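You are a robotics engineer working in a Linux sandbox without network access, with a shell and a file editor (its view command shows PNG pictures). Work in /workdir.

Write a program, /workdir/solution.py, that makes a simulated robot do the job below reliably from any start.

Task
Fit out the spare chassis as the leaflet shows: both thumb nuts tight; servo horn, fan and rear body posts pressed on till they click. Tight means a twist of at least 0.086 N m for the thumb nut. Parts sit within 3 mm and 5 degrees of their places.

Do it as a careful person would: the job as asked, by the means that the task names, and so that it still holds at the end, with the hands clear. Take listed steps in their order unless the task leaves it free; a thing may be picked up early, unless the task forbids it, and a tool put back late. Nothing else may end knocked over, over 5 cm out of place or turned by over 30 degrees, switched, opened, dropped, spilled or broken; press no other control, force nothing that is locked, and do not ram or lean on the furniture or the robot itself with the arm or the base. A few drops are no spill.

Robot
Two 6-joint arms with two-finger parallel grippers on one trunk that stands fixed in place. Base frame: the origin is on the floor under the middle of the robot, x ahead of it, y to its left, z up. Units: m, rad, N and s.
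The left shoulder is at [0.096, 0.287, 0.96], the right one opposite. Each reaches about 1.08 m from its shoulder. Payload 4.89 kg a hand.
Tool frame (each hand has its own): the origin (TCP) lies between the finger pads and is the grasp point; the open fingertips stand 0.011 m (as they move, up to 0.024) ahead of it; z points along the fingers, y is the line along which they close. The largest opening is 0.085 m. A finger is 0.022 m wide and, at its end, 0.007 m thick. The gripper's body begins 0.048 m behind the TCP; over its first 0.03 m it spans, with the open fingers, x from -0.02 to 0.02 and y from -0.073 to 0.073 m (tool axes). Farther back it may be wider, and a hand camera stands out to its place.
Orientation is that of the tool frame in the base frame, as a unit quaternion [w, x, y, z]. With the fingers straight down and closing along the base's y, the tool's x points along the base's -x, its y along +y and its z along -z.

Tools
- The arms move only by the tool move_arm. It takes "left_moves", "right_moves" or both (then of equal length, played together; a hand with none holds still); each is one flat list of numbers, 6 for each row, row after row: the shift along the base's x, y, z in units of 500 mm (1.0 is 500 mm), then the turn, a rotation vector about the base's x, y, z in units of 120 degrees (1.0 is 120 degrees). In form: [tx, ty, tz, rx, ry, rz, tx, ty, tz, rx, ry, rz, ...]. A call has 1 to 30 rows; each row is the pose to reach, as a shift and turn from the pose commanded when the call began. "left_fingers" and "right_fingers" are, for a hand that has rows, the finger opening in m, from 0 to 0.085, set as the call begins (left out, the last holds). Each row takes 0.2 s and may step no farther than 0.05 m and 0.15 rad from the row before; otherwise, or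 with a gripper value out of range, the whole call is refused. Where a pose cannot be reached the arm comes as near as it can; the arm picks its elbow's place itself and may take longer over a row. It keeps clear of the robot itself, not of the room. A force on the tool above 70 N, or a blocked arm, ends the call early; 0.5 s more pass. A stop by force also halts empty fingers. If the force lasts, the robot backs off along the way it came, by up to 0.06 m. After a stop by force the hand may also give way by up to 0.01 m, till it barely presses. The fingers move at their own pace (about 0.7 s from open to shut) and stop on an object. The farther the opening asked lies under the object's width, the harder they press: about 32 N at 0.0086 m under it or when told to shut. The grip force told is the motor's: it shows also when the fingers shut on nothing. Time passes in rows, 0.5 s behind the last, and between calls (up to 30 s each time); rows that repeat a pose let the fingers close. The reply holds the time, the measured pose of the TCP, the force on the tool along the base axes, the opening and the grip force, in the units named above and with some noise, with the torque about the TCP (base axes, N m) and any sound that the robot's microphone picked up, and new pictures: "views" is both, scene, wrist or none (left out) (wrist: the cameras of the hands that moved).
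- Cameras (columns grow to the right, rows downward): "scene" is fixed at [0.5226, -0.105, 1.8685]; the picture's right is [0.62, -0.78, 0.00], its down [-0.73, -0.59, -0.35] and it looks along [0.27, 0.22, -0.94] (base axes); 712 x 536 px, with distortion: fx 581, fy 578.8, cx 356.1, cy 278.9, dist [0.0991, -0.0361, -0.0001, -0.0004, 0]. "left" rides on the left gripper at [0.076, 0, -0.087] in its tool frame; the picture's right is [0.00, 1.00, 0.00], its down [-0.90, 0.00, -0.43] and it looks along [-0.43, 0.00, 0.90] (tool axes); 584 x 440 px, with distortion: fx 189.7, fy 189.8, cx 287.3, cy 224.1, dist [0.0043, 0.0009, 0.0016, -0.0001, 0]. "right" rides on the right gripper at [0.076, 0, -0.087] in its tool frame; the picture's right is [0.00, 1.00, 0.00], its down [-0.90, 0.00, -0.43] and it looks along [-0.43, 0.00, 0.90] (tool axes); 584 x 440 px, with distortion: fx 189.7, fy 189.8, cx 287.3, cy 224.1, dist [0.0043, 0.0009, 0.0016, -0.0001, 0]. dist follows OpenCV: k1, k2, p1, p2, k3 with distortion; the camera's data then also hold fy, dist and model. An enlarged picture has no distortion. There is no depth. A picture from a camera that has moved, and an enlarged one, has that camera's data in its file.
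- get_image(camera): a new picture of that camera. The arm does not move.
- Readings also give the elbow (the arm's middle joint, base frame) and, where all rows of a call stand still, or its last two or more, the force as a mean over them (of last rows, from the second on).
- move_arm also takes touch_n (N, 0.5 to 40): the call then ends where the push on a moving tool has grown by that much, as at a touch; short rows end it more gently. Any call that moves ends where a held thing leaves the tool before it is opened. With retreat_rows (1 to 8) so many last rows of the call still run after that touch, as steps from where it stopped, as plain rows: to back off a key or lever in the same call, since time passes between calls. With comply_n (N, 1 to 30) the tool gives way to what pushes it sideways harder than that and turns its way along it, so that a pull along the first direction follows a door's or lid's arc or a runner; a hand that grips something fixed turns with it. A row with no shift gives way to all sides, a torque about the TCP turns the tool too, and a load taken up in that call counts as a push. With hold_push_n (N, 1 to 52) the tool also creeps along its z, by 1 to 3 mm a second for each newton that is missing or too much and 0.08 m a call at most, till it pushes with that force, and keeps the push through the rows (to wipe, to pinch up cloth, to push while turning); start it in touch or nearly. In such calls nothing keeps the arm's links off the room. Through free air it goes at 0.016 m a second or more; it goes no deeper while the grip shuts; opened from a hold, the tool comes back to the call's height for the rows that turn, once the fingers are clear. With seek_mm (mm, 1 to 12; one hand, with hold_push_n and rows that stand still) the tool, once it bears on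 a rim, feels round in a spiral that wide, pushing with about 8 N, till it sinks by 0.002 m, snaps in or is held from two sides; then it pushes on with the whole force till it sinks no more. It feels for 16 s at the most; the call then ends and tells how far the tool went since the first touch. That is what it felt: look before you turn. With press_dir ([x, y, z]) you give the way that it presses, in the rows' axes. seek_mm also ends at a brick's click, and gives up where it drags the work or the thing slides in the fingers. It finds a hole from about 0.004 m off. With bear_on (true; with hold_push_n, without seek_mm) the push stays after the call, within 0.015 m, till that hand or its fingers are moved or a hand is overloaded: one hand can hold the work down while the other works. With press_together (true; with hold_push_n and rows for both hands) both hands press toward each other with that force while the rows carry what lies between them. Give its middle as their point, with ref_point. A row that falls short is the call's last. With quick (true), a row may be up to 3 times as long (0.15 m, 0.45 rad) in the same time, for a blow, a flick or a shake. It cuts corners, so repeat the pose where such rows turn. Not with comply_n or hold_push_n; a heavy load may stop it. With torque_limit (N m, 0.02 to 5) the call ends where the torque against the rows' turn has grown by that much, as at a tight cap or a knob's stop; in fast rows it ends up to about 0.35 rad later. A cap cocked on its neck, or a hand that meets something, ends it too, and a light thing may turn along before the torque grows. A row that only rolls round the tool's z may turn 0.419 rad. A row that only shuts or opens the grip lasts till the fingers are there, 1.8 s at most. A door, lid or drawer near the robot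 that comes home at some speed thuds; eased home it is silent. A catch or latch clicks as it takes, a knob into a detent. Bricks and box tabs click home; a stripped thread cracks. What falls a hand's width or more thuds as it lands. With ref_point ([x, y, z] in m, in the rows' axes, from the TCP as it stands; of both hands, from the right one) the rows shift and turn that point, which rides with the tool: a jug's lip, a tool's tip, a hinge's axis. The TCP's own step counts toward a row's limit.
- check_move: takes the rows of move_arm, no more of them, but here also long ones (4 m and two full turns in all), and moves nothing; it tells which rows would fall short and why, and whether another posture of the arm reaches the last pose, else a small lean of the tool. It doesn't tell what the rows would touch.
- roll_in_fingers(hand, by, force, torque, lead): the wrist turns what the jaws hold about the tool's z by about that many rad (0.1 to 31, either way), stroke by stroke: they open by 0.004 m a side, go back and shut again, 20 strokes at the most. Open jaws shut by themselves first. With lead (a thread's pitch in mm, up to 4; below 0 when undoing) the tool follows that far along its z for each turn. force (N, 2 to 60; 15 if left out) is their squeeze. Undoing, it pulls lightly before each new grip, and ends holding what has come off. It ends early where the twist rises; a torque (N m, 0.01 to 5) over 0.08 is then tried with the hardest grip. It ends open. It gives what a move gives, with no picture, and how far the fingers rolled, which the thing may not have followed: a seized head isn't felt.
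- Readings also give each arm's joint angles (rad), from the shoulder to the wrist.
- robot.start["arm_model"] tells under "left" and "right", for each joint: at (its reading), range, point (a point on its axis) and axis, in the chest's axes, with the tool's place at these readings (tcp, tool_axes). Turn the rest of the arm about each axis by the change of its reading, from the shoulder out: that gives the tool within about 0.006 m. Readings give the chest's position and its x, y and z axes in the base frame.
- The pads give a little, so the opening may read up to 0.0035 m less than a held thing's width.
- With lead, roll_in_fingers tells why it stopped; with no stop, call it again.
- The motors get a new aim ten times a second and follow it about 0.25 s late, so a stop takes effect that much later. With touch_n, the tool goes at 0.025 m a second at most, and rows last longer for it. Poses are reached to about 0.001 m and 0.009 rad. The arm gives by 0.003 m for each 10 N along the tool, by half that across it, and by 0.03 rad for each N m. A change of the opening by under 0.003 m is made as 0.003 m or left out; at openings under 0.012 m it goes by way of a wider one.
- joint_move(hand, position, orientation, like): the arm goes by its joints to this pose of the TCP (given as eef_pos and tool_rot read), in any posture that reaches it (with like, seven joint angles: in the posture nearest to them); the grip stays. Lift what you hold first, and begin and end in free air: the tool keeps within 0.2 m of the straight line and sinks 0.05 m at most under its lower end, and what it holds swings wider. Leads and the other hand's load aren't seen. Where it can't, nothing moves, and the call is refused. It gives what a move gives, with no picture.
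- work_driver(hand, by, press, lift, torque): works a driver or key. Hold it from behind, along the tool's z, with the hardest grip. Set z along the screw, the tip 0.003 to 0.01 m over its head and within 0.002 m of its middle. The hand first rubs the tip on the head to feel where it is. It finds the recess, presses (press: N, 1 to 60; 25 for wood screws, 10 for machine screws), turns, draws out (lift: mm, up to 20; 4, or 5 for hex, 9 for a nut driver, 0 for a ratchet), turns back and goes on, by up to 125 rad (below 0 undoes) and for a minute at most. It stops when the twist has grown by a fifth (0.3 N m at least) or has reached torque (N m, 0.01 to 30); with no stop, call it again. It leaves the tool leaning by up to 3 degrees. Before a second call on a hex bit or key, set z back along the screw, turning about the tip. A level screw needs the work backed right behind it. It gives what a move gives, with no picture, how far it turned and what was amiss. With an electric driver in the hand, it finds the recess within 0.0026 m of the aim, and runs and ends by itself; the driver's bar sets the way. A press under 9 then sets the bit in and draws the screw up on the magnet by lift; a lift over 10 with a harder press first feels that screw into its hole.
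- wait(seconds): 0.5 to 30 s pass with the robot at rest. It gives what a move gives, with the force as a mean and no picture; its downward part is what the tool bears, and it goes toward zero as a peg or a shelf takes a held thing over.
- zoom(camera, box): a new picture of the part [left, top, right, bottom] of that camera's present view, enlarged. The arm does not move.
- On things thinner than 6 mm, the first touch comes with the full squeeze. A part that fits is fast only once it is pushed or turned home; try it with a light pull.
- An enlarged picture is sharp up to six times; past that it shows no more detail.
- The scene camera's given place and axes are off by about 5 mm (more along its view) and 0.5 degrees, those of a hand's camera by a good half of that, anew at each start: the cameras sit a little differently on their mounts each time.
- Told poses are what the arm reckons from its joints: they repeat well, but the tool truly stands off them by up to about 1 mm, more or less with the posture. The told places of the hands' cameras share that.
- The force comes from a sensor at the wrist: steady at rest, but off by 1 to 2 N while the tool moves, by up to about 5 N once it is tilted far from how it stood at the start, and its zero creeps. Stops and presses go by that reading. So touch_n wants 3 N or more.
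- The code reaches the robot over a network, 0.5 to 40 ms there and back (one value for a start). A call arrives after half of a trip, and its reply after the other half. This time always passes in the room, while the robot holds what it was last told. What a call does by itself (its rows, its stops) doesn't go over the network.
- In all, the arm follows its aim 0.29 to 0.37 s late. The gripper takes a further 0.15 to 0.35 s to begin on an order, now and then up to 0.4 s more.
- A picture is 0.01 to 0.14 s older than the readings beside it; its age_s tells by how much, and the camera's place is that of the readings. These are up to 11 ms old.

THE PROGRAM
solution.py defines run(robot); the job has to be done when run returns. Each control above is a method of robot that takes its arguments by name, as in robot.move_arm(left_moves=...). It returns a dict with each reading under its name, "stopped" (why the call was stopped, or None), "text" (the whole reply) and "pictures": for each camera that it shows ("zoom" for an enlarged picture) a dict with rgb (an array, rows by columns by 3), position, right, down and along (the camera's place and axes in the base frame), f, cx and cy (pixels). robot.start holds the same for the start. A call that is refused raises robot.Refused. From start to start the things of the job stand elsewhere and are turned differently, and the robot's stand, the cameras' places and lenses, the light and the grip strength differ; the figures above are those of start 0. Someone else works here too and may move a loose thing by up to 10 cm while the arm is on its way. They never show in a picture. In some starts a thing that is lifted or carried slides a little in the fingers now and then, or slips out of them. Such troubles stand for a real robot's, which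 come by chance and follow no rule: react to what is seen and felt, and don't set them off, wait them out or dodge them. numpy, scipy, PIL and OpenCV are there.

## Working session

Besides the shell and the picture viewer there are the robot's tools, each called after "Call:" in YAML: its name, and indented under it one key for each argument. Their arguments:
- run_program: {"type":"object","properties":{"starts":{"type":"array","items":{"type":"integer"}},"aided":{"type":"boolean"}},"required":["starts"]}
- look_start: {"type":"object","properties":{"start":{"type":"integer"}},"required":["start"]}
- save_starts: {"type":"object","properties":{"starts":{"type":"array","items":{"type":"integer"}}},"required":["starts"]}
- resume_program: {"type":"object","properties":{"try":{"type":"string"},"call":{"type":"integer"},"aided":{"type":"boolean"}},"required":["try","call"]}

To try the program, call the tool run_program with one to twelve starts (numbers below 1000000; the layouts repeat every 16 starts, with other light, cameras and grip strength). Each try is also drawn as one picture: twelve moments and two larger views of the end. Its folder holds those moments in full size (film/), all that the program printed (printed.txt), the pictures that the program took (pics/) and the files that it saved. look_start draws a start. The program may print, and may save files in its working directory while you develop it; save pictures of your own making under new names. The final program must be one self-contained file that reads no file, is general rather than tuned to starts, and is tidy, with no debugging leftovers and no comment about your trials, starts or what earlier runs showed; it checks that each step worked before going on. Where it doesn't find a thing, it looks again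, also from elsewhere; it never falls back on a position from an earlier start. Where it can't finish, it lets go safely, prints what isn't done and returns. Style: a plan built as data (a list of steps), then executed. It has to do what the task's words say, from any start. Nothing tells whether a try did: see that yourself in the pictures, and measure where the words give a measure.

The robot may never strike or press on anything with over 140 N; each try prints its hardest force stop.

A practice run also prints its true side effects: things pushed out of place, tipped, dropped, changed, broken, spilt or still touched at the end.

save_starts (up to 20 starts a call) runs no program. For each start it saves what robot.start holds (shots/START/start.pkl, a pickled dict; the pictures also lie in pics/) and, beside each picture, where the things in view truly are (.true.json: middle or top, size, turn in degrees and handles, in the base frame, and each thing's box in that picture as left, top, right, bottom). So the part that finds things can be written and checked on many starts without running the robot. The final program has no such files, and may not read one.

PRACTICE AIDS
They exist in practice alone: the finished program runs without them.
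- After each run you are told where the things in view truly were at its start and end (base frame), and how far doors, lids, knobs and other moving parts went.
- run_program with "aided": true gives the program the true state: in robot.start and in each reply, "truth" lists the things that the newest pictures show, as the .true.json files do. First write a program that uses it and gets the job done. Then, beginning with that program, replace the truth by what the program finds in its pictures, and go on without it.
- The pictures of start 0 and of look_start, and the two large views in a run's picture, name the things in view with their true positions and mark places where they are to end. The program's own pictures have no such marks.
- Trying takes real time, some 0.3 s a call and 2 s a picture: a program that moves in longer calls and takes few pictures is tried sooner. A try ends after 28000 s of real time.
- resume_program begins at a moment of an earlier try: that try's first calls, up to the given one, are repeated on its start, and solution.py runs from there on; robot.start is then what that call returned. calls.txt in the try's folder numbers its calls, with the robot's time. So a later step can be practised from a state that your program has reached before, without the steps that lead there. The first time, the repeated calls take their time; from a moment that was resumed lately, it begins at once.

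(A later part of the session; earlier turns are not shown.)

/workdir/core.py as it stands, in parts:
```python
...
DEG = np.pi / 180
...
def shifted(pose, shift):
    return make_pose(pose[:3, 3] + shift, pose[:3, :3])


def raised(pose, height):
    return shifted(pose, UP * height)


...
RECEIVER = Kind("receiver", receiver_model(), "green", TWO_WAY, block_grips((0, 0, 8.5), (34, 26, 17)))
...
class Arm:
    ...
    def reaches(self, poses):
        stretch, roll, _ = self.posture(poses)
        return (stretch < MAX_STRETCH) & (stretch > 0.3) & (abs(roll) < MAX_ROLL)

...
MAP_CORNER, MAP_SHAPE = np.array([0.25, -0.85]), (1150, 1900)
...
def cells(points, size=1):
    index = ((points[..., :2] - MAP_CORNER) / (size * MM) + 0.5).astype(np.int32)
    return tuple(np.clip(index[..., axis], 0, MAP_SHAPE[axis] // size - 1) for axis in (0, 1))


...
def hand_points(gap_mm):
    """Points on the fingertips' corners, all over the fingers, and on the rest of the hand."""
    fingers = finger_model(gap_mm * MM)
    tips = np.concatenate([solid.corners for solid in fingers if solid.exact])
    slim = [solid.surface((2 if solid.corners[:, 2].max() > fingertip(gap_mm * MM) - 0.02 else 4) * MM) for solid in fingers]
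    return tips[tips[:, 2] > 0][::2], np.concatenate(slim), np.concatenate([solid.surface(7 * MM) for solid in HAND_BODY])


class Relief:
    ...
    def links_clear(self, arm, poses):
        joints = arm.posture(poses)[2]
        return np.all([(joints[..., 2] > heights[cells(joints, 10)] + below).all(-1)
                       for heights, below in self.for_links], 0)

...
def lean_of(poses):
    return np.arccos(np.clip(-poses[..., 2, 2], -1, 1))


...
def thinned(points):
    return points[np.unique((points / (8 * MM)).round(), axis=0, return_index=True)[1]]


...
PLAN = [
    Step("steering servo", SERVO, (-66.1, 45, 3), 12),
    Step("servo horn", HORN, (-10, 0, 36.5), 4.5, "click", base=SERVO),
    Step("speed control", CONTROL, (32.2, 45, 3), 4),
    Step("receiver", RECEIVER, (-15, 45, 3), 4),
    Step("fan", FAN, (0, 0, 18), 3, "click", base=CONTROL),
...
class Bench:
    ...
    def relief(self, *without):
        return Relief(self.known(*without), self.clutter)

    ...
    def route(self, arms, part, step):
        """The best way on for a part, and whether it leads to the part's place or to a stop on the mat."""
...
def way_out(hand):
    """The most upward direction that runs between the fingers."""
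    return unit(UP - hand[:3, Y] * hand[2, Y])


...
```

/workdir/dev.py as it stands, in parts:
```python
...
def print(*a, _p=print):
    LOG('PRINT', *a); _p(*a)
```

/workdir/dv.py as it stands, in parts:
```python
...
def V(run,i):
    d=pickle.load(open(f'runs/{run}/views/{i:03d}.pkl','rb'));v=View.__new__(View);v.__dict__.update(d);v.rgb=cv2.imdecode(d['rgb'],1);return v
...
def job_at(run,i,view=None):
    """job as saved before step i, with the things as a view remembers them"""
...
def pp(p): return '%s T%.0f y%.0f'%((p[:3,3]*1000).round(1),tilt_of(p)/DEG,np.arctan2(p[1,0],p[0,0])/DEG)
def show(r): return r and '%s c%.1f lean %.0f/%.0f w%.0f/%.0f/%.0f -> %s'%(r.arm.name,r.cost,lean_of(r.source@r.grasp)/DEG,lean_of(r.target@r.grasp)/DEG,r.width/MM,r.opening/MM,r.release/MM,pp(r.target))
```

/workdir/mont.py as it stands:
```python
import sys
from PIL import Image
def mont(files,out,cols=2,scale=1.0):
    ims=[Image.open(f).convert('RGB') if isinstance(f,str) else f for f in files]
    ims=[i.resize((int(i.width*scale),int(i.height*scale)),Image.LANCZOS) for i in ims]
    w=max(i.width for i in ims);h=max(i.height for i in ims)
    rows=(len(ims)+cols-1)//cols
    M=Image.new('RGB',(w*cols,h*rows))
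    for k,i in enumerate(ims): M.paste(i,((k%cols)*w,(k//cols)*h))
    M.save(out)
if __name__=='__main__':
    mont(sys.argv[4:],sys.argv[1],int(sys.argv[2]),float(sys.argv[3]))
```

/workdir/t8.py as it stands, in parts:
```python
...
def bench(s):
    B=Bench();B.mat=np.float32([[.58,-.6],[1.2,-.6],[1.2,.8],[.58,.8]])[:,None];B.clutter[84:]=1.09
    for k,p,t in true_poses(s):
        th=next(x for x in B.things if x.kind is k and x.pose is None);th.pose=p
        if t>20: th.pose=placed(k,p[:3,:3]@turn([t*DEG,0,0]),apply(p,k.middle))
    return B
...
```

```bash
cd /workdir && cat src/30_view.py src/40_arm.py && cat dev.py dv.py cl.sh ed.py
```

```text
# ---------------------------------------------------------------------------- pictures and edge fits

MAT_RGB = np.array([125.0, 170.0, 160.0])
# Ranges of log brightness, log red over green and log blue over green, with the mat at MAT_RGB.
COLOURS = {
    "mat": (4.1, 5.6, -0.36, -0.19, -0.13, 0.00), "black": (2.4, 4.35, -0.16, 0.14, -0.25, 0.05),
    "carbon": (3.2, 4.9, -0.08, 0.12, -0.24, 0.02), "foam": (3.5, 4.7, -0.15, 0.03, -0.10, 0.02),
    "steel": (4.3, 5.8, -0.09, 0.10, -0.25, -0.02), "white": (4.6, 6.5, -0.08, 0.10, -0.16, 0.06),
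    "cream": (4.2, 6.2, -0.04, 0.12, -0.38, -0.15), "gold": (3.5, 6.2, -0.08, 0.28, -1.00, -0.42),
    "yellow": (4.1, 5.6, -0.02, 0.20, -1.90, -0.65), "orange": (4.0, 5.4, 0.35, 0.85, -0.95, -0.35),
    "red": (3.6, 5.3, 0.55, 1.80, -0.28, 0.05), "purple": (3.0, 5.8, 0.25, 1.50, 0.25, 1.50),
    "blue": (2.8, 5.8, -2.80, -0.35, 0.08, 0.90), "green": (3.5, 5.4, -0.95, -0.33, -0.65, -0.25)}
LABELS = {name: label for label, name in enumerate([*COLOURS, "any", "fingers"])}
LABELS["mirror"] = LABELS["any"]
POLISHED = ("gold", "purple", "blue", "steel")


def mat_colour(rgb, before):
    """The colour of the cutting mat in this picture, which serves as the white balance."""
    pixels = rgb[::4, ::4].reshape(-1, 3) + 1.0
    red, blue = pixels[:, 0] / pixels[:, 1], pixels[:, 2] / pixels[:, 1]
    teal = (red > 0.62) & (red < 0.86) & (blue > 0.76) & (blue < 1.1) & (pixels[:, 1] > 0.5 * before[1])
    return np.median(pixels[teal], axis=0) if teal.mean() > 0.12 else before


class View:
    """A picture of a hand camera, with the camera's calibrated pose."""

    def __init__(self, picture, arm):
        axes, _, back = np.linalg.svd(np.c_[picture["right"], picture["down"], picture["along"]])
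        told = make_pose(picture["position"], axes @ back)
        self.rgb, self.focal = picture["rgb"], picture["f"]
        self.centre = np.array([picture["cx"], picture["cy"]])
        self.size = np.array(self.rgb.shape[1::-1])
        self.frame, self.hand = told @ arm.mount_error, told @ inverse(CAMERA)
        self.width = arm.width
        self.mat_rgb = arm.mat_rgb = mat_colour(self.rgb, arm.mat_rgb)

    @property
    def eye(self):
        return self.frame[:3, 3]

    @property
    def fingers(self):
        return finger_model(self.width), self.hand

    def depth(self, points):
        return (points - self.eye) @ self.frame[:3, 2]

    def project(self, points):
        seen = (points - self.eye) @ self.frame[:3, :3]
        return self.focal * seen[..., :2] / np.maximum(seen[..., 2:], 0.01) + self.centre

    def rays(self, pixels):
        return np.c_[(pixels - self.centre) / self.focal, np.ones(len(pixels))] @ self.frame[:3, :3].T

    def on_plane(self, pixels, height):
        rays = self.rays(pixels)
        return self.eye + rays * (height - self.eye[2]) / np.minimum(rays[:, 2:], -0.05)

    def shows(self, pixels, border=0):
        return ((pixels >= border) & (pixels <= self.size - 1 - border)).all(-1)

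    @cached_property
    def contrast(self):
        """The picture in a form that makes more of a change of colour than of a shadow."""
        level = np.log(cv2.GaussianBlur(self.rgb.astype(np.float32), (0, 0), 0.8) + 20)
        return level - 0.6 * level.mean(2, keepdims=True)

    @cached_property
    def colours(self):
        """How well each pixel fits each colour class."""
        smooth = cv2.GaussianBlur(self.rgb.astype(np.float32), (0, 0), 0.8)
        level = np.log(smooth * (MAT_RGB / self.mat_rgb).astype(np.float32) + 12)
        features = (level.mean(2), level[..., 0] - level[..., 1], level[..., 2] - level[..., 1])
        glare = 0.6 * (smooth[..., :2].min(2) > 240)
        fits = []
        for name, ranges in COLOURS.items():
            miss = sum(((feature - np.clip(feature, low, high)) / softness) ** 2
                       for feature, low, high, softness in zip(features, ranges[::2], ranges[1::2], (0.25, 0.06, 0.07)))
            fits.append(np.maximum(np.exp(-miss), glare) if name in POLISHED else np.exp(-miss))
        return np.array(fits + [np.full(glare.shape, 0.5)] * 2, np.float32)

    def paint(self, labels, model, pose, corner=(0, 0), colour=None):
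        """Draws a model's colour classes into a label picture whose top left is at this pixel."""
        from_above = apply(inverse(pose), self.eye)[2] > 0
        for solid in model if from_above else [solid for solid in model[::-1] if not solid.is_mark]:
            ring = cv2.convexHull(((self.project(apply(pose, solid.corners)) - corner) * 16).astype(np.int32))
            cv2.fillConvexPoly(labels, ring, LABELS[colour or solid.colour], shift=4)

    def outline(self, model, pose, others, spacing):
        """Visible points on the outlines of a model, and the outlines' directions there."""
        eye = apply(inverse(pose), self.eye)
        points, tangents, owners = [], [], []
        for index, solid in enumerate(model):
            if not solid.exact or (solid.is_mark and eye[2] < solid.corners[0, 2] + 0.02):
                continue
            ring = solid.corners[cv2.convexHull(self.project(apply(pose, solid.corners)).astype(np.float32),
                                                returnPoints=False)[:, 0]]
            sides = np.roll(ring, -1, 0) - ring
            ends = np.cumsum(np.linalg.norm(sides, axis=1))
            stations = np.arange(spacing / 2, ends[-1], spacing)
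            side = np.searchsorted(ends, stations)
            points.append(ring[side] + sides[side] + unit(sides[side]) * (stations - ends[side])[:, None])
            tangents.append(unit(sides[side]))
            owners.append(np.full(len(side), index))
        points, tangents, owners = map(np.concatenate, (points, tangents, owners))
        placed = apply(pose, points)
        pixels = self.project(placed)
        visible = self.shows(pixels, 6)
        margins = np.array([-0.1 * MM if solid.is_mark else 0.2 * MM for solid in model])[owners]
        for solids, where in [(model, pose)] + others:
            back = inverse(where)
            for index, solid in enumerate(solids):
                if not solid.has_body:
                    continue
                box = self.project(apply(where, solid.corners))
                near = visible & ((pixels > box.min(0) - 9) & (pixels < box.max(0) + 9)).all(1)
                near &= (owners != index) | (solids is not model)
                if near.any():
                    margin = margins[near, None] if solids is model else 0.5 * MM
                    visible[near] = ~solid.hides(apply(back, placed[near]), apply(back, self.eye), margin)
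        return points[visible], tangents[visible]

    def sight(self, model, others=(), spacing=0.8 * MM):
        """This view, and what gives a model's outline in it; other placed models may hide that."""
        return self, lambda pose: self.outline(model, pose, list(others), spacing)

    def edges_on(self, model, pose):
        """Points on a model where this picture shows an edge, and the edges' directions there."""
        smooth = cv2.GaussianBlur(self.contrast, (0, 0), 1.2)
        slopes = np.array([cv2.Sobel(smooth, -1, *order) for order in ((1, 0), (0, 1))])
        slopes = np.take_along_axis(slopes, (slopes ** 2).sum(0).argmax(2)[None, ..., None], 3)[..., 0]
        rows, columns = np.nonzero(cv2.Canny(*(slopes * 1000).astype(np.int16), 130, 260, L2gradient=True))
        rays = self.rays(np.c_[columns, rows])

        def depths(solids, where, margin):
            eye, local = apply(inverse(where), self.eye), rays @ where[:3, :3]
            return np.min([solid.depths(eye, local, margin) for solid in solids if solid.has_body], 0)

        depth = depths(model, pose, 0.4 * MM)
        chosen = np.flatnonzero(depth + 2 * MM < depths(*self.fingers, 0.5 * MM))
        chosen = chosen[::len(chosen) // 500 + 1]
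        points = self.eye + rays[chosen] * depth[chosen, None]
        tangents = unit((slopes[::-1, rows[chosen], columns[chosen]].T * [1, -1]) @ self.frame[:3, :2].T)
        normals, offsets, _ = self.find_edges(points, tangents, 0.5 * MM)
        return apply(inverse(pose), points + normals * offsets[:, None]), tangents @ pose[:3, :3]

    def find_edges(self, points, tangents, reach):
        """For outline points: the direction across, and the offset and strength of the edge found."""
        normals = unit(np.cross(points - self.eye, tangents))
        half_pixel = np.median(self.depth(points)) / self.focal / 2
        offsets = np.arange(-int(reach / half_pixel) - 3, int(reach / half_pixel) + 4) * half_pixel
        profile = 0
        for slide in (-0.3 * MM, 0, 0.3 * MM):
            pixels = self.project((points + tangents * slide)[:, None] + normals[:, None] * offsets[:, None])
            profile += cv2.remap(self.contrast, pixels.astype(np.float32), None, cv2.INTER_LINEAR,
                                 borderMode=cv2.BORDER_REPLICATE) / 3
        slope = np.linalg.norm(profile[:, 4:] - profile[:, :-4], axis=2)
        before, middle, after = slope[:, :-2], slope[:, 1:-1], slope[:, 2:]
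        peak = (middle > before) & (middle >= after)
        offsets = offsets[3:-3] + peak * half_pixel / 2 * (before - after) / np.minimum(before - 2 * middle + after, -1e-6)
        best = np.arange(len(points)), (peak * middle * np.exp(-(1.06 * offsets / reach) ** 2)).argmax(1)
        return normals, offsets[best], (middle * peak)[best]


def fit_edges(sights, pose, slack, reach=2.5 * MM, prior=None, axes=np.eye(3)):
    """Moves a pose until the model's outlines lie on edges.

    slack: how far the pose is expected to be from the prior, along and about the given axes (mm, degrees).
    Gives the pose and the share of the outline that met an edge.
    """
    prior = pose if prior is None else prior
    frame = np.kron(np.eye(2), axes.T) / (np.array(slack) * np.repeat([MM, DEG], 3))[:, None]
    stiffness = frame.T @ frame
    finest = max(0.5 * MM, 1.6 * min(view.depth(pose[:3, 3]) / view.focal for view, _ in sights))
    for round_, reach in enumerate(np.r_[np.geomspace(max(reach, finest), finest, 6), finest, finest]):
        if round_ in (0, 4):
            outlines = [(view, *outline(pose)) for view, outline in sights]
        found = [(points, *view.find_edges(points, tangents @ pose[:3, :3].T, reach))
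                 for view, local, tangents in outlines if len(local) for points in [apply(pose, local)]]
        if not found:
            return pose, 0.0
        points, normals, offsets, strength = map(np.concatenate, zip(*found))
        jacobian = np.c_[normals, np.cross(points - pose[:3, 3], normals)]
        away = np.r_[pose[:3, 3] - prior[:3, 3], turn_vector(pose[:3, :3] @ prior[:3, :3].T)]
        trust, step = np.clip(strength / 0.12, 0, 1) ** 2, np.zeros(6)
        for _ in range(8):
            weights = trust / (1 + ((offsets - jacobian @ step) / (0.3 * reach)) ** 2) / reach ** 2
            step = np.linalg.solve(jacobian.T @ (jacobian * weights[:, None]) + stiffness,
                                   jacobian.T @ (weights * offsets) - stiffness @ away)
        pose = make_pose(pose[:3, 3] + step[:3], turn(step[3:]) @ pose[:3, :3])
    return pose, np.mean((abs(offsets - jacobian @ step) < 0.6 * finest) & (strength > 0.04))


def mount_error(views):
    """How the camera sits off its told place, from pictures of the finger pads."""
    for view in views:
        view.frame = CAMERA
    pads = make_pose(UP * 0.01)
    sights = [view.sight([Solid(s.colour, s.corners / MM - UP * 10, s.exact) for s in finger_model(view.width)], (), 0.4 * MM)
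              for view in views]
    starts = [shifted(pads, CAMERA[:3, :2] @ (np.array(shift) * 3.5 * MM)) for shift in ((0, 0), (1, 0), (-1, 0), (0, 1), (0, -1))]
    fits = [fit_edges(sights, start, (4, 4, 4, 0.5, 0.5, 0.5), 5 * MM, pads) for start in starts]
    found, share = max(fits, key=lambda fit: fit[1])
    return inverse(CAMERA) @ pads @ inverse(found) @ CAMERA, share


# ---------------------------------------------------------------------------- the arms

DOWN = np.diag([-1.0, 1.0, -1.0])
CAMERA = make_pose((0.0763, 0, -0.0865), turn([0, -25.456 * DEG, 0]) @ spin(90 * DEG))
UPPER_ARM, FOREARM, SIDE_OFFSET, WRIST_LINK, TOOL_LENGTH = 0.425, 0.392, 0.134, 0.1, 0.242
MAX_STRETCH, MAX_ROLL = 0.806, 168 * DEG
WIDE_OPEN = 0.085


def tool_turn(yaw, lean=0.0):
    """Fingers down, camera looking towards this yaw; a positive lean lifts the camera's side."""
    return spin(yaw) @ turn([0, lean, 0]) @ DOWN


class Arm:
    """One arm with its hand and camera."""

    def __init__(self, robot, name, readings):
        self.robot, self.name, self.readings = robot, name, readings
        self.side = 1 if name == "left" else -1
        chest = make_pose(readings["chest position"], np.array(readings["chest axes"]).T)
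        self.base = apply(chest, np.array(readings["arm_model"][name]["point"][0]))
        self.offset = np.zeros(3)
        self.aim, self.trust = self.pose, 0
        self.clicked = False
        self.lens = readings["pictures"][name]
        self.mount_error = np.eye(4)
        self.mat_rgb = mat_colour(self.lens["rgb"], MAT_RGB / 2)

    @property
    def pose(self):
        w, x, y, z = self.readings[self.name + "_tool_rot"]
        return make_pose(self.readings[self.name + "_eef_pos"] - self.offset, Rotation.from_quat([x, y, z, w]).as_matrix())

    @property
    def width(self):
        return self.readings[self.name + "_gripper_width"]

    @property
    def force(self):
        return np.array(self.readings[self.name + "_wrist_force"])

    @property
    def twist(self):
        """The torque against a clockwise turn, seen from above."""
        return self.readings[self.name + "_moment"][2]

    def posture(self, poses):
        """Stretch of the two long links, wrist roll, and points along wrist and forearm."""
        along = poses[..., :3, 2]
        wrist = poses[..., :3, 3] - TOOL_LENGTH * along - self.base
        radius = np.maximum(np.hypot(wrist[..., 0], wrist[..., 1]), SIDE_OFFSET)
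        heading = np.arctan2(wrist[..., 1], wrist[..., 0]) + self.side * np.arcsin(SIDE_OFFSET / radius)
        outward = np.stack([np.cos(heading), np.sin(heading), 0 * heading], -1)
        across = np.cross(UP, outward)
        link = unit(np.cross(along, across))
        bend = wrist - WRIST_LINK * link
        roll = np.arctan2((link * poses[..., :3, 1]).sum(-1), -(link * poses[..., :3, 0]).sum(-1))
        end = bend + self.side * SIDE_OFFSET * across
        joints = np.stack([wrist, bend, (bend + end) / 2, end, 0.92 * end + 0.012 * UP, 0.84 * end + 0.024 * UP], -2)
        return np.linalg.norm(end, axis=-1), roll, joints + self.base

    def reaches(self, poses):
        stretch, roll, _ = self.posture(poses)
        return (stretch < MAX_STRETCH) & (stretch > 0.3) & (abs(roll) < MAX_ROLL)

    def call(self, control, **arguments):
        try:
            reply = getattr(self.robot, control)(**arguments)
        except self.robot.Refused as refusal:
< truncated lines 280-356 >
... did not arrive ({stopped})")

    def lower(self, height, touch=4.0):
        """Sinks straight down to this height of the TCP; tells whether it touched something first."""
        return self.move(raised(self.aim, height - self.pose[2, 3]), stride=3 * MM, touch_n=touch)

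    def set_fingers(self, opening):
        self.play([self.aim] * 2, opening)

    def press(self, push, **options):
        return self.play([self.aim] * 4, hold_push_n=push, press_dir=[0, 0, -1], **options)

    def look(self, points, most=6.0):
        """An enlarged picture that takes in these points."""
        self.call("wait", seconds=0.5)
        height, width = self.lens["rgb"].shape[:2]
        seen = apply(inverse(self.pose @ CAMERA @ self.mount_error), points)
        pixels = self.lens["f"] * seen[:, :2] / np.maximum(seen[:, 2:], 0.02) + [self.lens["cx"], self.lens["cy"]]
        size = np.array([width, height])
        pixels = np.clip(pixels, 0, size)
        box = size * min(1.0, max((np.ptp(pixels, axis=0) / size).max(), 1 / most))
        corner = np.clip((pixels.min(0) + pixels.max(0) - box) / 2, 0, size - box)
        self.call("zoom", camera=self.name, box=[int(value) for value in np.r_[corner, corner + box]])
        view = View(self.readings["pictures"]["zoom"], self)
        drift = self.pose[:3, 3] - view.hand[:3, 3]
        self.offset, self.aim = self.offset + drift, shifted(self.aim, -drift)
        return view



# ======== development harness
import pickle, time, traceback, functools, os, io
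np.set_printoptions(precision=2, suppress=True, linewidth=200)
_D = dict(n=0, views=0, t0=time.time(), log=None, truth=None)
def LOG(*a):
    if _D['log'] is None: _D['log'] = open('log.txt', 'w')
    _D['log'].write(' '.join(map(str, a)) + '\n'); _D['log'].flush()
def _pp(p): return '%s T%.1f y%.1f' % ((p[:3, 3] * 1000).round(1), tilt_of(p) / DEG, np.arctan2(p[1, 0], p[0, 0]) / DEG)
_call = Arm.call
def _call2(self, control, **a):
    r = _call(self, control, **a); _D['n'] += 1; R = self.readings
    if control != 'zoom':
        o = ' '.join(str(len(v) // 6) if k.endswith('moves') else '%s=%s' % (k.replace('left_', '').replace('right_', '')[:5], np.round(v, 4).tolist() if not isinstance(v, (str, bool)) else v) for k, v in a.items() if k not in ('hand', 'press_dir'))
        if control != 'wait' or r or R.get('sound'):
            LOG('  #%d %.0fs %s %s -> %s L%.0f F%s Mz%.2f w%.1f g%.0f' % (_D['n'], R['t'], control[:4], o, (self.pose[:3, 3] * 1000).round(1), lean_of(self.pose) / DEG,
                self.force.round(1), R[self.name + '_moment'][2], self.width * 1000, R[self.name + '_grasp_force']), 'TOUCH' if r and 'as much as was asked' in r else r or '',
                ' | '.join(l for l in R['text'].split('\n') if l and not l.startswith(('t:', 'left_', 'right_', 'chest', 'left joints', 'right joints', 'stopped in row'))))
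    return r
Arm.call = _call2
_look = Arm.look
def _look2(self, *a, **k):
    v = _look(self, *a, **k); v.index = _D['views']; _D['views'] += 1
    d = dict(v.__dict__); d['rgb'] = cv2.imencode('.png', v.rgb)[1]; d['truth'] = self.readings.get('truth'); d['call'] = _D['n']
    d['things'] = [(t.kind.name, t.pose, t.held, t.step and t.step.name) for t in _D['job'].bench.things]
    os.makedirs('views', exist_ok=True); pickle.dump(d, open('views/%03d.pkl' % v.index, 'wb'))
    LOG('  view %d zoom %.1f' % (v.index, v.focal / 190))
    return v
Arm.look = _look2
def _show(x):
    if isinstance(x, Thing): return x.kind.name
    if isinstance(x, Step): return x.name
    if isinstance(x, Arm): return x.name
    if isinstance(x, Kind): return x.name
    if isinstance(x, View): return 'v%d' % x.index
    if isinstance(x, Route): return '%s c%.1f lean %.0f/%.0f w%.0f/%.0f/%.0f' % (x.arm.name, x.cost, lean_of(x.source @ x.grasp) / DEG, lean_of(x.target @ x.grasp) / DEG, x.width / MM, x.opening / MM, x.release / MM)
    if isinstance(x, np.ndarray) and x.shape == (4, 4): return _pp(x)
    if isinstance(x, (float, np.floating)): return '%.3g' % x
    if isinstance(x, (bool, np.bool_, int, str)) or x is None: return str(x)
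    if isinstance(x, tuple): return ' '.join(map(_show, x))
    return ''
def _trace(f, before=False):
    @functools.wraps(f)
    def g(*a, **k):
        if before: LOG('>', f.__name__, *map(_show, a))
        t = time.process_time()
        try: r = f(*a, **k)
        except Trouble as e:
            LOG('!', f.__name__, e); raise
        if not before or r is not None: LOG('=', f.__name__, *map(_show, a), '->', _show(r), '[%.0fs]' % (time.process_time() - t) if time.process_time() - t > 2 else '')
        return r
    return g
for _n in [n for n in vars(Job) if callable(getattr(Job, n)) and n not in ('__init__', 'go', 'sight', 'height_left', 'follow_held', 'follow_chassis', 'refit', 'guesses', 'still_held', 'stroke_start', 'views_of', 'let_go', 'park', 'carry', 'learn_held')]:
    setattr(Job, _n, _trace(getattr(Job, _n), True))
Bench.route = _trace(Bench.route); Bench.place_aside = _trace(Bench.place_aside); locate = _trace(locate); mount_error = _trace(mount_error)
_mt = Bench.matches
def _mt2(self, thing, views, tumbled=False):
    t = time.process_time(); r = _mt(self, thing, views, tumbled)
    LOG('  matches', thing.kind.name, 'tumbled' * tumbled, ' | '.join('%.2f %s' % (q, _pp(p)) for q, p in r[:2]), '[%.0fs]' % (time.process_time() - t)); return r
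Bench.matches = _mt2
_fe = fit_edges
def fit_edges(sights, pose, *a, **k):
    p, s = _fe(sights, pose, *a, **k)
    import sys
    who = sys._getframe(1).f_code.co_name
    if who not in ('<listcomp>', 'refine', 'mount_error', 'follow_held', '<genexpr>'):
        ax = k.get('axes', np.eye(3))
        L = sys._getframe(1).f_locals; name = (L.get('thing') or L.get('part')).kind.name
        LOG('  fit %s %s share %.2f d%s r%s -> %s' % (who, name, s, ((p - pose)[:3, 3] @ ax * 1000).round(2), (turn_vector(p[:3, :3] @ pose[:3, :3].T) @ ax / DEG).round(2), _pp(p)))
    _D['shares'].append(s)
    return p, s
_D['shares'] = []
_fh = Job.follow_held
def _fh2(self, view, part):
    _D['shares'] = []
    h = part.held; s = _fh(self, view, part); g = part.held
    LOG('  held %s share %.2f/%.2f d%s r%s' % (part.kind.name, _D['shares'][0], max(_D['shares'][1:]), ((g - h)[:3, 3] * 1000).round(2), (turn_vector(g[:3, :3] @ h[:3, :3].T) / DEG).round(2))); return s
Job.follow_held = _fh2
_cf = Job.confirm
def _cf2(self, part, step, height=0.0):
    _D['shares'] = []
    try: _cf(self, part, step, height)
    finally:
        d, a = part.off_by(raised(self.bench.place_of(step), height)); LOG('  confirmed', step.name, 'shares', np.round(_D['shares'][1:3], 2), 'off %.1f %.1f' % (d / MM, a / DEG))
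Job.confirm = _cf2
_hl = Job.height_left
def _hl2(self, *a):
    r = _hl(self, *a)
    if _D.get('left') != round(r * 1000, 1): LOG('  left %.1f' % (r * 1000))
    _D['left'] = round(r * 1000, 1); return r
Job.height_left = _hl2
def _save(job, tag):
    st = dict(n=_D['n'], views=_D['views'], active=job.active and job.active.name, mat=job.bench.mat, clutter=job.bench.clutter,
              job={k: v for k, v in vars(job).items() if k not in ('readings', 'arms', 'bench', 'active')},
              things=[{k: (v.name if k == 'step' and v else v) for k, v in vars(t).items() if k != 'kind'} for t in job.bench.things],
              arms={n: {k: v for k, v in vars(a).items() if k not in ('robot', 'readings')} for n, a in job.arms.items()},
              readings={k: v for k, v in job.readings.items() if k != 'pictures'})
    os.makedirs('states', exist_ok=True); pickle.dump(st, open('states/%s.pkl' % tag, 'wb')); LOG('STATE', tag, 'call', _D['n'])
def _load(robot, path):
    st = pickle.load(open(path, 'rb')); job = Job(type('R', (), dict(start=dict(st['readings'], pictures={n: d['lens'] for n, d in st['arms'].items()})))); job.__dict__.update(st['job'])
    for n, d in st['arms'].items():
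        a = job.arms[n]; a.__dict__.update(d); a.robot = robot
    job.active = job.arms.get(st['active']); job.bench.mat, job.bench.clutter = st['mat'], st['clutter']
    for t, d in zip(job.bench.things, st['things']):
        t.__dict__.update(d); t.step = next((s for s in PLAN if s.name == d['step']), None)
    _D.update(n=st['n'], views=st['views']); return job
_KINDS = {'spare chassis': CHASSIS, 'saddle pack': PACK, 'battery strap': STRAP, 'steering servo': SERVO, 'radio receiver': RECEIVER, 'speed control': CONTROL, 'foam bumper': BUMPER, 'bumper plate': PLATE, 'thumb nut': NUT, 'body post': POST, 'servo horn': HORN, 'cooling fan': FAN}
def _verdict(truth):
    T = [t for t in truth if t['name'] in _KINDS]
    c = next(t for t in T if t['name'] == 'spare chassis'); R = spin(c['yaw'] * DEG)
    C = make_pose(np.array(c['centre']) * [1, 1, 0] + UP * TABLE + R @ [0.016, 0, 0], R); out = []
    for step in PLAN:
        P = C @ step.place if step.base is CHASSIS else C @ next(s for s in PLAN if s.kind is step.base).place @ step.place
        m = apply(P, step.kind.middle); t = min((t for t in T if _KINDS[t['name']] is step.kind), key=lambda t: np.linalg.norm(t['centre'] - m), default=None)
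        if t is None: out.append(step.name + ' ?'); continue
        d = (t['centre'] - m) @ R * 1000; n = len(step.kind.symmetries); a = (t['yaw'] - np.arctan2(P[1, 0], P[0, 0]) / DEG + 180 / n) % (360 / n) - 180 / n
        out.append('%s%s %s y%.0f T%.0f' % ('**' if np.linalg.norm(d) > 2.5 or t['tilt'] > 3 or (n < 9 and abs(a) > 3) else '', step.name.split()[-1], ','.join('%.0f' % x for x in d), a * (n < 9), t['tilt']))
    return '; '.join(out)
RESUME, UNTIL, SKIP = None, 99, ()
def run(robot):
    failed = []
    try:
        if RESUME:
            job = _D['job'] = _load(robot, '/workdir/runs/%s/states/%d.pkl' % RESUME)
        else:
            job = _D['job'] = Job(robot); job.survey()
        for i, step in enumerate(PLAN):
            if (RESUME[1] if RESUME else 0) <= i < UNTIL and i not in SKIP and len(failed) < 2:
                _save(job, i)
                try: job.carry_out(step)
                except Trouble: failed.append(step.name); job.finish()
        _save(job, min(UNTIL, 14))
        job.finish()
        if job.readings.get('truth') is not None:
            v = _verdict(robot.get_image(camera='scene')['truth']); LOG('VERDICT', v); print(';'.join(x for x in v.split(';') if '**' in x) or 'all in place')
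    except Exception:
        LOG(traceback.format_exc()); print(traceback.format_exc()[-150:])
    print('failed', failed, 'real %.0f cpu %.0f robot %.0f calls %d' % (time.time() - _D['t0'], time.process_time(), job.readings['t'], _D['n']))
def print(*a, _p=print):
    LOG('PRINT', *a); _p(*a)
from core import *
import pickle,json,glob,sys
from PIL import Image
from mont import mont
np.set_printoptions(precision=3,suppress=True,linewidth=200)
def loadv(run):
    out=[]
    for d in pickle.load(open(run+'/log.pkl','rb')):
        v=View.__new__(View);v.__dict__.update(d);v.mat_rgb=d.get("mat_rgb",mat_colour(v.rgb,MAT_RGB/2));out.append(v)
    return out
def gam(im,g=.7): return (255*(im/255.)**g).astype(np.uint8)
def truth(s): return json.load(open(f'shots/{s%16}/pics/000_scene.true.json'))['things']
def draw(v,items,scale=1.5,crop=False):
    im=cv2.resize(gam(v.rgb),None,fx=scale,fy=scale,interpolation=cv2.INTER_CUBIC);Q=[]
    for model,pose in items:
        p,t=v.outline(model,pose,[],max(.0008,3*v.depth(pose[:3,3])/v.focal/scale));q=(v.project(apply(pose,p))+.5)*scale-.5;Q.append(q)
        for u in q: cv2.circle(im,tuple((u*16).astype(int)),12,(255,0,255),-1,cv2.LINE_AA,4)
    if crop and len(Q[0]):
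        lo=np.maximum(Q[0].min(0)-30,0).astype(int);hi=(Q[0].max(0)+30).astype(int);im=im[lo[1]:hi[1],lo[0]:hi[0]]
    return Image.fromarray(im)
KINDS={'spare chassis':CHASSIS,'saddle pack':PACK,'battery strap':STRAP,'steering servo':SERVO,'radio receiver':RECEIVER,'speed control':CONTROL,'foam bumper':BUMPER,'bumper plate':PLATE,'thumb nut':NUT,'body post':POST,'servo horn':HORN,'cooling fan':FAN}
def true_poses(s,T=None):
    out=[];T=T or truth(s);ys=[t for t in truth(s) if 'post' in t['name']][0]['centre'][1]
    out+=[(WIDE_STAND,make_pose((.82,ys+.0195,.74)),0),(NARROW_STAND,make_pose((.8,ys+.53,.74)),0)]
    for t in T:
        k=KINDS[t['name']];R=spin(t['yaw']*DEG);c=np.array(t['centre'])-R@k.middle
        if abs(c[2]-.74)<.0012 or k is CHASSIS: c[2]=.74
        out.append((k,make_pose(c,R),t['tilt']))
    return out
def err(k,p,q):
    a=min(difference(p,q@make_pose(rotation=S))[1] for S in k.symmetries)
    return np.linalg.norm(apply(p,k.middle)-apply(q,k.middle))*1000,a/DEG
BY={k.name:k for k in (CHASSIS,WIDE_STAND,NARROW_STAND,SERVO,HORN,CONTROL,RECEIVER,FAN,PACK,STRAP,NUT,BUMPER,PLATE,POST)}
def V(run,i):
    d=pickle.load(open(f'runs/{run}/views/{i:03d}.pkl','rb'));v=View.__new__(View);v.__dict__.update(d);v.rgb=cv2.imdecode(d['rgb'],1);return v
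def nxt(run,i,name):
    """poses of things as the following view remembers them"""
    try: w=V(run,i+1)
    except Exception: w=V(run,i)
    return [(BY[n].model,p) for n,p,h,s in w.things if name in n and p is not None]
def job_at(run,i,view=None):
    """job as saved before step i, with the things as a view remembers them"""
    import core
    st=pickle.load(open(f'runs/{run}/states/{i}.pkl','rb'))
    job=Job(type('R',(),dict(start=dict(st['readings'],pictures={n:d['lens'] for n,d in st['arms'].items()}))))
    for n,d in st['arms'].items(): job.arms[n].__dict__.update(d)
    job.bench.mat,job.bench.clutter=st['mat'],st['clutter']
    for t,d in zip(job.bench.things,st['things']):
        t.__dict__.update(d);t.step=next((s for s in PLAN if s.name==d['step']),None)
    if view is not None:
        for t,(n,p,h,s) in zip(job.bench.things,V(run,view).things):
            t.pose=p;t.step=next((x for x in PLAN if x.name==s),None)
    return job
def pp(p): return '%s T%.0f y%.0f'%((p[:3,3]*1000).round(1),tilt_of(p)/DEG,np.arctan2(p[1,0],p[0,0])/DEG)
def show(r): return r and '%s c%.1f lean %.0f/%.0f w%.0f/%.0f/%.0f -> %s'%(r.arm.name,r.cost,lean_of(r.source@r.grasp)/DEG,lean_of(r.target@r.grasp)/DEG,r.width/MM,r.opening/MM,r.release/MM,pp(r.target))
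#!/bin/bash
# cl.sh run from to : compact log lines
sed -n "$2,$3p" runs/$1/log.txt | grep -v "^> \(find\|inspect\|let_go\|park\|mount\|put_in\|carry_out\)\|^= inspect\|^! \|^= overview\|${X:-^zzz}" | sed -e 's/  */ /g' -e 's/finge=/f=/' -e "${MZ:-s/ Mz[-0-9.]*//}" -e 's/ move / m/' -e 's/ L0 / /' -e 's/fit refit /~/' -e 's/share //' -e 's/\(steering\|battery\|thumb\|foam\|speed\|body\) //g' | cut -c1-${W:-140}
def sub(f,a,b):
    f='src/'+[x for x in __import__('os').listdir('src') if x.startswith(str(f))][0]
    s=open(f).read(); assert s.count(a)==1,(f,s.count(a),a); open(f,'w').write(s.replace(a,b))
def between(f,a,b,new):
    f='src/'+[x for x in __import__('os').listdir('src') if x.startswith(str(f))][0]
    s=open(f).read(); assert s.count(a)==1,(f,s.count(a),a); i=s.index(a); j=s.index(b,i+1); open(f,'w').write(s[:i]+new+s[j:])
```

```bash
cd /workdir && cat src/10_geo.py; cat sv.py hv.py hv2.py; ls
```

```text
"""Fits out the spare chassis as its leaflet shows.

Things are found by matching solid models to the pictures of the hand cameras. Each step of
PLAN picks one part, carries it to its place on the chassis, seats it and checks the result.
Models are written in millimetres; everything else is in metres, radians and newtons.
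"""
from dataclasses import dataclass, field
from functools import cached_property, lru_cache

import cv2
import numpy as np
from scipy.spatial import ConvexHull
from scipy.spatial.transform import Rotation

MM = 0.001
DEG = np.pi / 180
UP = np.array([0.0, 0.0, 1.0])
TABLE = 0.74


class Trouble(Exception):
    """Something did not go as intended; the step is looked at again."""


# ---------------------------------------------------------------------------- poses and solids

def make_pose(position=(0, 0, 0), rotation=np.eye(3)):
    pose = np.eye(4)
    pose[:3, :3], pose[:3, 3] = rotation, position
    return pose


def turn(vector):
    return Rotation.from_rotvec(vector).as_matrix()


def turn_vector(rotation):
    return Rotation.from_matrix(rotation[..., :3, :3]).as_rotvec()


def spin(angle):
    return turn(UP * angle)


def apply(pose, points):
    return points @ pose[:3, :3].T + pose[:3, 3]


def inverse(pose):
    return make_pose(-pose[:3, :3].T @ pose[:3, 3], pose[:3, :3].T)


def shifted(pose, shift):
    return make_pose(pose[:3, 3] + shift, pose[:3, :3])


def raised(pose, height):
    return shifted(pose, UP * height)


def unit(vectors):
    return vectors / np.maximum(np.linalg.norm(vectors, axis=-1, keepdims=True), 1e-12)


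def swing(start, end):
    """The smallest rotation that takes one unit vector to another."""
    axis = np.cross(start, end)
    axis = unit(axis) if axis.any() else unit(np.cross(start, [0.6, 0.8, 0.01]))
    return turn(axis * np.arccos(np.clip(np.dot(start, end), -1, 1)))


def tilt_of(pose):
    return np.arccos(np.clip(pose[2, 2], -1, 1))


def levelled(pose, height):
    return make_pose((*pose[:2, 3], height), swing(pose[:3, 2], UP) @ pose[:3, :3])


def difference(first, second):
    """Distance and angle between two poses."""
    return (np.linalg.norm(first[:3, 3] - second[:3, 3]),
            np.linalg.norm(turn_vector(first[:3, :3] @ second[:3, :3].T)))


def circle(diameter, x=0, y=0, corners=24):
    angles = np.arange(corners) * 2 * np.pi / corners
    return np.c_[x + diameter / 2 * np.cos(angles), y + diameter / 2 * np.sin(angles)]


def rect(length, width, radius=0.01, x=0, y=0):
    arcs = []
    for quarter, (sx, sy) in enumerate(((1, 1), (-1, 1), (-1, -1), (1, -1))):
        angles = (90 * quarter + np.array([0, 30, 60, 90])) * DEG
        arcs.append(np.c_[x + sx * (length / 2 - radius) + radius * np.cos(angles),
                          y + sy * (width / 2 - radius) + radius * np.sin(angles)])
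    return np.concatenate(arcs)


def mirrored(half):
    return np.r_[half, np.multiply(half, [1, -1])]


def flat(outline, z):
    return np.c_[outline, np.full(len(outline), z)]


def prism(outline, bottom, top, bevel=0.0):
    outline = np.asarray(outline, float)
    if not bevel:
        return np.r_[flat(outline, bottom), flat(outline, top)]
    middle, half = (outline.max(0) + outline.min(0)) / 2, np.ptp(outline, axis=0) / 2
    inset = middle + (outline - middle) * (1 - bevel / half)
    return np.r_[flat(inset, bottom), flat(outline, bottom + bevel),
                 flat(outline, top - bevel), flat(inset, top)]


def along_y(corners):
    """A prism whose outline is in x and z."""
    return corners[:, [0, 2, 1]]


def along_x(corners):
    """A prism whose outline is in y and z."""
    return corners[:, [2, 0, 1]]


def rod(start, end, diameter):
    span = np.subtract(end, start)
    upright = prism(circle(diameter, corners=12), 0, np.linalg.norm(span))
    return upright @ swing(UP, unit(span)).T + start


class Solid:
    """A convex piece of a model; one without thickness is a mark on an upward face.

    Only the outlines of exact pieces are matched to edges in pictures. A tint merely colours
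    a part of another piece.
    """

    def __init__(self, colour, corners_mm, exact=True, tint=False):
        self.colour, self.exact = colour, exact and not tint
        self.corners = np.asarray(corners_mm, float) * MM
        self.is_mark = np.ptp(self.corners[:, 2]) == 0
        self.has_body = not (self.is_mark or tint)

    @cached_property
    def planes(self):
        planes = ConvexHull(self.corners).equations
        return planes[np.unique(planes.round(6), axis=0, return_index=True)[1]]

    def contains(self, points, margin=0.0):
        return (points @ self.planes[:, :3].T + self.planes[:, 3] < margin).all(1)

    def hides(self, points, eye, margin):
        """Which points have this solid between them and the eye."""
        near = points @ self.planes[:, :3].T + self.planes[:, 3] - margin
        far = self.planes[:, :3] @ eye + self.planes[:, 3] - margin
        crossing = near / np.where(near == far, 1, near - far)
        enters = np.where((near > 0) & (far <= 0), crossing, 0).max(1)
        leaves = np.where((near <= 0) & (far > 0), crossing, 1).min(1)
        return (enters < leaves) & ~((near > 0) & (far > 0)).any(1)

    def depths(self, eye, rays, margin):
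        """How far along each ray from the eye the solid begins; infinite where it is missed."""
        slopes = rays @ self.planes[:, :3].T
        crossing = (margin - self.planes[:, 3] - self.planes[:, :3] @ eye) / np.where(slopes == 0, 1e-9, slopes)
        enters, leaves = np.where(slopes < 0, crossing, 0).max(1), np.where(slopes < 0, np.inf, crossing).min(1)
        return np.where(enters < leaves, enters, np.inf)

    def surface(self, spacing):
        """Points all over the surface, about this far apart."""
        points = []
        for a, b, c in self.corners[ConvexHull(self.corners).simplices]:
            count = int(max(map(np.linalg.norm, (b - a, c - a, c - b))) / spacing * 2) + 2
            u, v = np.mgrid[0:1:count * 1j, 0:1:count * 1j].reshape(2, -1, 1)
            points.append((a + u * (b - a) + v * (c - a))[(u + v)[:, 0] < 1.001])
        points = np.concatenate([self.corners] + points)
        return points[np.unique((points / spacing).round(), axis=0, return_index=True)[1]]


def rough(colour, corners_mm):
    return Solid(colour, corners_mm, exact=False)

# sv.py run out cols scale idx[:name] ...
from dv import *
run=sys.argv[1];I=[]
for a in sys.argv[4:]:
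    i,_,n=a.partition(':');v=V(run,int(i))
    I.append(draw(v,[x for m in n.split(',') for x in nxt(run,int(i),m)] if n else [],float(sys.argv[3])))
mont(I,'v/a.png',int(sys.argv[2]))
# hv.py run cols scale idx... : held part as believed before the fit
from dv import *
run=sys.argv[1];I=[]
for a in sys.argv[4:]:
    v=V(run,int(a));it=[(BY[n].model,v.hand@h) for n,p,h,s in v.things if h is not None]
    im=draw(v,it,float(sys.argv[3]),True);s=520/max(im.size);I.append(im.resize((int(im.size[0]*s),int(im.size[1]*s)),Image.LANCZOS))
mont(I,'v/a.png',int(sys.argv[2]))
# hv2.py cols name run:idx ... : around the thing as the same view remembers it
from dv import *
I=[]
for a in sys.argv[3:]:
    run,i=a.split(':');v=V(run,int(i));n,p,h,s=next(t for t in v.things if sys.argv[2] in t[0])
    if h is not None: p=v.hand@h
    k=BY[n];q=v.project(apply(p,k.corners));sc=260/np.ptp(q,axis=0).max();im=draw(v,[(k.model,p)],sc);c=(q.min(0)+q.max(0))/2*sc
    I.append(im.crop((*(c-180).astype(int),*(c+180).astype(int))))
mont(I,'v/a.png',int(sys.argv[1]))
P17.pkl
an.py
ba.py
build.sh
bv.py
cal.py
chfit.pkl
chfit2.pkl
cl.sh
col.pkl
core.py
d1.py
d2.py
d3.py
d4.py
d5.py
dev.py
devlib.py
dims.py
dv.py
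ed.py
ex.py
ex2.py
f1.py
f2.py
fd.py
g1.py
g2.py
h1.py
h2.py
hv.py
hv2.py
lg.sh
mont.py
n1.py
o.py
old
pics
r1.py
runs
s1.py
s2.py
s3.py
s4.py
s5.py
s6.py
s7.py
shock.pkl
shots
solution.py
src
start0
sv.py
sv2.py
t1.py
t10.py
t11.py
t12.py
t2.py
t3.py
t4.py
t5.py
t6.py
t7.py
t8.py
t9.py
v
vis0.py
```

```bash
cd /workdir && sed -n 72,150p src/40_arm.py; grep -n "receiver" runs/027_start37/log.txt | head -30
```

```text
            raise Trouble(f"the robot refused a call ({refusal})") from refusal
        self.readings.update(reply)
        self.clicked |= any(line.startswith("heard") and ("snap" in line or "click" in line)
                            for line in reply["text"].splitlines())
        return reply.get("stopped")

    def path(self, start, end, stride):
        """Poses from start to end, turning the way round that the wrist allows."""
        leans = [swing(-UP, pose[:3, 2]) for pose in (start, end)]
        yaws = [turn_vector(lean.T @ pose[:3, :3] @ DOWN)[2] for lean, pose in zip(leans, (start, end))]
        first, last = map(turn_vector, leans)
        shift, short = end[:3, 3] - start[:3, 3], (yaws[1] - yaws[0] + np.pi) % (2 * np.pi) - np.pi
        for yaw in (short, short - np.copysign(2 * np.pi, short)):
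            angle = np.hypot(yaw, np.linalg.norm(last - first))
            count = int(max(np.linalg.norm(shift) / stride, angle / 0.125)) + 1
            poses = np.array([make_pose(start[:3, 3] + share * shift,
                                        turn(first + share * (last - first)) @ spin(yaws[0] + share * yaw) @ DOWN)
                              for share in np.linspace(0, 1, count + 1)])
            if abs(np.diff(self.posture(poses)[1])).max() < np.pi:
                break
        return list(poses[1:])

    def move(self, *goals, stride=0.045, **options):
        """Goes through the goals in turn; tells why it was stopped, if it was."""
        poses = []
        for goal in goals:
            poses += self.path(poses[-1] if poses else self.aim, goal, stride)
        return self.play(poses, **options)

    def roll(self, angle, opening, shift=np.zeros(3), **options):
        """Sets the fingers, then turns the hand clockwise about its own axis."""
        shares = np.linspace(0, 1, int(abs(angle) / 0.39) + 2)
        return self.play([shifted(self.aim @ make_pose(rotation=spin(angle * share)), shift * share) for share in shares],
                         opening, **options)

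    def play(self, poses, opening=None, **options):
        """Sends poses to the robot, one to a row."""
        if opening is not None:
            options[self.name + "_fingers"] = float(np.clip(opening, 0, WIDE_OPEN))
        while poses:
            turns = np.array([turn_vector(pose[:3, :3] @ self.aim[:3, :3].T) for pose in poses[:30]])
            count = max(1, np.cumprod(np.linalg.norm(turns, axis=1) < 2.8).sum())
            shifts = np.array(poses[:count])[:, :3, 3] - self.aim[:3, 3]
            rows = np.c_[shifts / 0.5, turns[:count] / (120 * DEG)]
            stopped = self.call("move_arm", **{self.name + "_moves": rows.ravel().tolist()}, **options)
            self.follow_aim(poses[:count], stopped, "hold_push_n" in options)
            poses = poses[count:]
            if stopped:
                return stopped
        return None

    def follow_aim(self, rows, stopped, pushed):
        """Keeps track of the commanded pose, which the joints' friction scatters the readings round."""
        span = rows[-1][:3, 3] - self.aim[:3, 3]
        self.aim = rows[-1]
        if stopped:
            self.aim = shifted(self.aim, unit(span) * (unit(span) @ (self.pose - self.aim)[:3, 3]))
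        if pushed or np.greater(difference(self.aim, self.pose), (0.002, 0.02)).any():
            self.lose_aim()
        elif not stopped and np.linalg.norm(span) > 0.012:
            self.trust = min(self.trust + 1, 6)
            error = turn_vector(self.pose[:3, :3] @ self.aim[:3, :3].T)
            self.aim = make_pose(self.aim[:3, 3] + (self.pose - self.aim)[:3, 3] / self.trust,
                                 turn(error / self.trust) @ self.aim[:3, :3])

    def lose_aim(self):
        self.aim, self.trust = self.pose, 0

    def travel(self, *goals, **options):
        """A move through free air, which has to arrive."""
        goals = [goal for goal, after in zip(goals, goals[1:]) if sum(difference(goal, after)) > 1e-4] + [goals[-1]]
        stopped = self.move(*goals, **options)
        for _ in range(3):
            if not stopped and difference(self.pose, goals[-1])[0] > 0.004:
                stopped = self.move(goals[-1])
        if stopped or difference(self.pose, goals[-1])[0] > 0.004:
            raise Trouble(f"the {self.name} arm did not arrive ({stopped})")

    def lower(self, height, touch=4.0):
35:  matches receiver  0.84 [975.8 480.  743. ] T0.0 y37.5 [1s]
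302:> carry_out  receiver
303:> mount  receiver receiver
304:> find  receiver
305:> inspect  receiver
311:= locate receiver  [975.8 480.  743. ] T0.0 y37.5  0.012 -> 0.96 [978.6 480.7 740. ] T0.0 y35.6 
312:= inspect  receiver -> True [2s]
313:= route   receiver receiver -> left c3.8 lean 15/15 w26/38/34 True [3s]
314:> pick  receiver left c3.8 lean 15/15 w26/38/34
317:PRINT At the receiver: the left arm has no free way.
318:> recover  receiver
319:> mount  receiver receiver
320:> find  receiver
321:> inspect  receiver
327:= locate receiver  [978.6 480.7 740. ] T0.0 y35.6  0.012 -> 1.01 [978.4 480.7 740. ] T0.0 y35.5 
328:= inspect  receiver -> True [2s]
329:= route   receiver receiver -> left c4.0 lean 7/8 w26/38/34 True 
330:> pick  receiver left c4.0 lean 7/8 w26/38/34
333:PRINT At the receiver: the left arm has no free way.
334:> recover  receiver
335:> mount  receiver receiver
336:> find  receiver
337:> inspect  receiver
343:= locate receiver  [978.4 480.7 740. ] T0.0 y35.5  0.012 -> 1.04 [978.4 480.5 740. ] T0.0 y35.6 
344:= inspect  receiver -> True [2s]
345:= route   receiver receiver -> left c4.6 lean 15/15 w26/38/34 True 
346:> pick  receiver left c4.6 lean 15/15 w26/38/34
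349:PRINT At the receiver: the left arm has no free way.
350:> recover  receiver
351:> mount  receiver receiver
```

```bash
cd /workdir && export OMP_NUM_THREADS=1 && sed -n 302,318p runs/027_start37/log.txt | cut -c1-170; cat > w1.py <<'E'
from dv import *
job=job_at('027_start37',3,51)
v=V('027_start37',50);print(v.index if hasattr(v,'index') else '',pp(v.hand))
arm=job.arms['left'];part=next(t for t in job.bench.things if t.kind is RECEIVER)
for i in (49,50,51): print(i,pp(V('027_start37',i).hand),lean_of(V('027_start37',i).hand)/DEG)
r,f=job.bench.route(list(job.arms.values()),part,PLAN[3]);print(show(r))
hand=r.source@r.grasp;goal=shifted(hand,way_out(hand)*.05)
rel=job.bench.relief()
pts=thinned(np.concatenate([p for g in (85,38) for p in hand_points(g)[1:]]))
for name,pose in (('start',V('027_start37',50).hand),('goal',goal)):
    col=np.array([raised(pose,h) for h in np.arange(0,.2,.01)])
    carried=pts@col[:,:3,:3].swapaxes(1,2)+col[:,None,:3,3]
    print(name,pp(pose),'reach',arm.reaches(col)*1,'\n links',rel.links_clear(arm,col)*1,'\n hand',((carried[...,2]>rel.for_travel[cells(carried,10)]+.012).all(1))*1)
    bad=carried[-1][carried[-1][:,2]<=rel.for_travel[cells(carried[-1],10)]+.012];print(bad[:3])
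c=job.bench.clutter
for ix in range(68,86): print(int((ix*10+255)),''.join('#' if c[ix,iy]>1 else '.' for iy in range(110,165)))
print(MAP_CORNER[1]+1.105)
E
python3 w1.py
```

```text
> carry_out  receiver
> mount  receiver receiver
> find  receiver
> inspect  receiver
  #189 346s move 17 finge=0.085 -> [973.3 442.1 918.8] L12 F[-0.4  1.   0. ] Mz-0.04 w85.1 g0  
  view 49 zoom 5.9
  #192 349s move 4 finge=0.085 -> [917.6 513.7 919.1] L12 F[0.6 1.4 1.2] Mz-0.04 w85.1 g0  
  view 50 zoom 6.0
  fit refit chassis share 0.00 d[0. 0. 0.] r[0. 0. 0.] -> [788.7 276.3 740. ] T0.0 y-91.8
= locate receiver  [975.8 480.  743. ] T0.0 y37.5  0.012 -> 0.96 [978.6 480.7 740. ] T0.0 y35.6 
= inspect  receiver -> True [2s]
= route   receiver receiver -> left c3.8 lean 15/15 w26/38/34 True [3s]
> pick  receiver left c3.8 lean 15/15 w26/38/34
! pick the left arm has no free way
! mount the left arm has no free way
PRINT At the receiver: the left arm has no free way.
> recover  receiver
50 [917.7 513.9 918.7] T168 y-176
49 [973.  442.2 919. ] T168 y-176 11.735568531375602
50 [917.7 513.9 918.7] T168 y-176 11.720008655552087
51 [921.9 515.7 915.5] T168 y-176 11.73211357304326
left c3.8 lean 15/15 w26/38/34 -> [834.1 289.9 743.1] T0 y88
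start [917.7 513.9 918.7] T168 y-176 reach [1 1 1 1 1 1 1 1 1 1 1 1 1 1 1 1 1 1 1 1] 
 links [1 1 1 1 1 1 1 1 1 1 1 1 1 1 1 1 1 1 1 1] 
 hand [1 1 1 1 1 1 1 1 1 1 1 1 1 1 1 1 1 1 1 1]
[]
goal [973.7 477.1 821.2] T165 y-144 reach [1 1 1 1 1 1 1 1 1 1 1 1 1 1 1 1 1 1 1 1] 
 links [1 1 1 1 1 1 1 1 1 1 1 1 1 1 1 1 1 1 1 1] 
 hand [0 0 0 0 0 0 0 0 0 0 0 0 0 0 0 0 0 0 0 0]
[[1.01  0.419 1.082]
 [1.012 0.418 1.079]
 [1.017 0.416 1.068]]
935 .......................................................
945 .......................................................
955 .......................................................
965 .......................................................
975 .......................................................
985 .......................................................
995 .......................................................
1005 .......................................................
1015 .......................................................
1025 ########################....................####.......
1035 ##########################..................#####......
1045 ##########################..................#####......
1055 ##########################..................########...
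1065 ##########################..................#########..
1075 ##########################..................##########.
1085 ##########################..................###########
1095 ##########################..................###########
1105 ##########################...................##########
0.255
```

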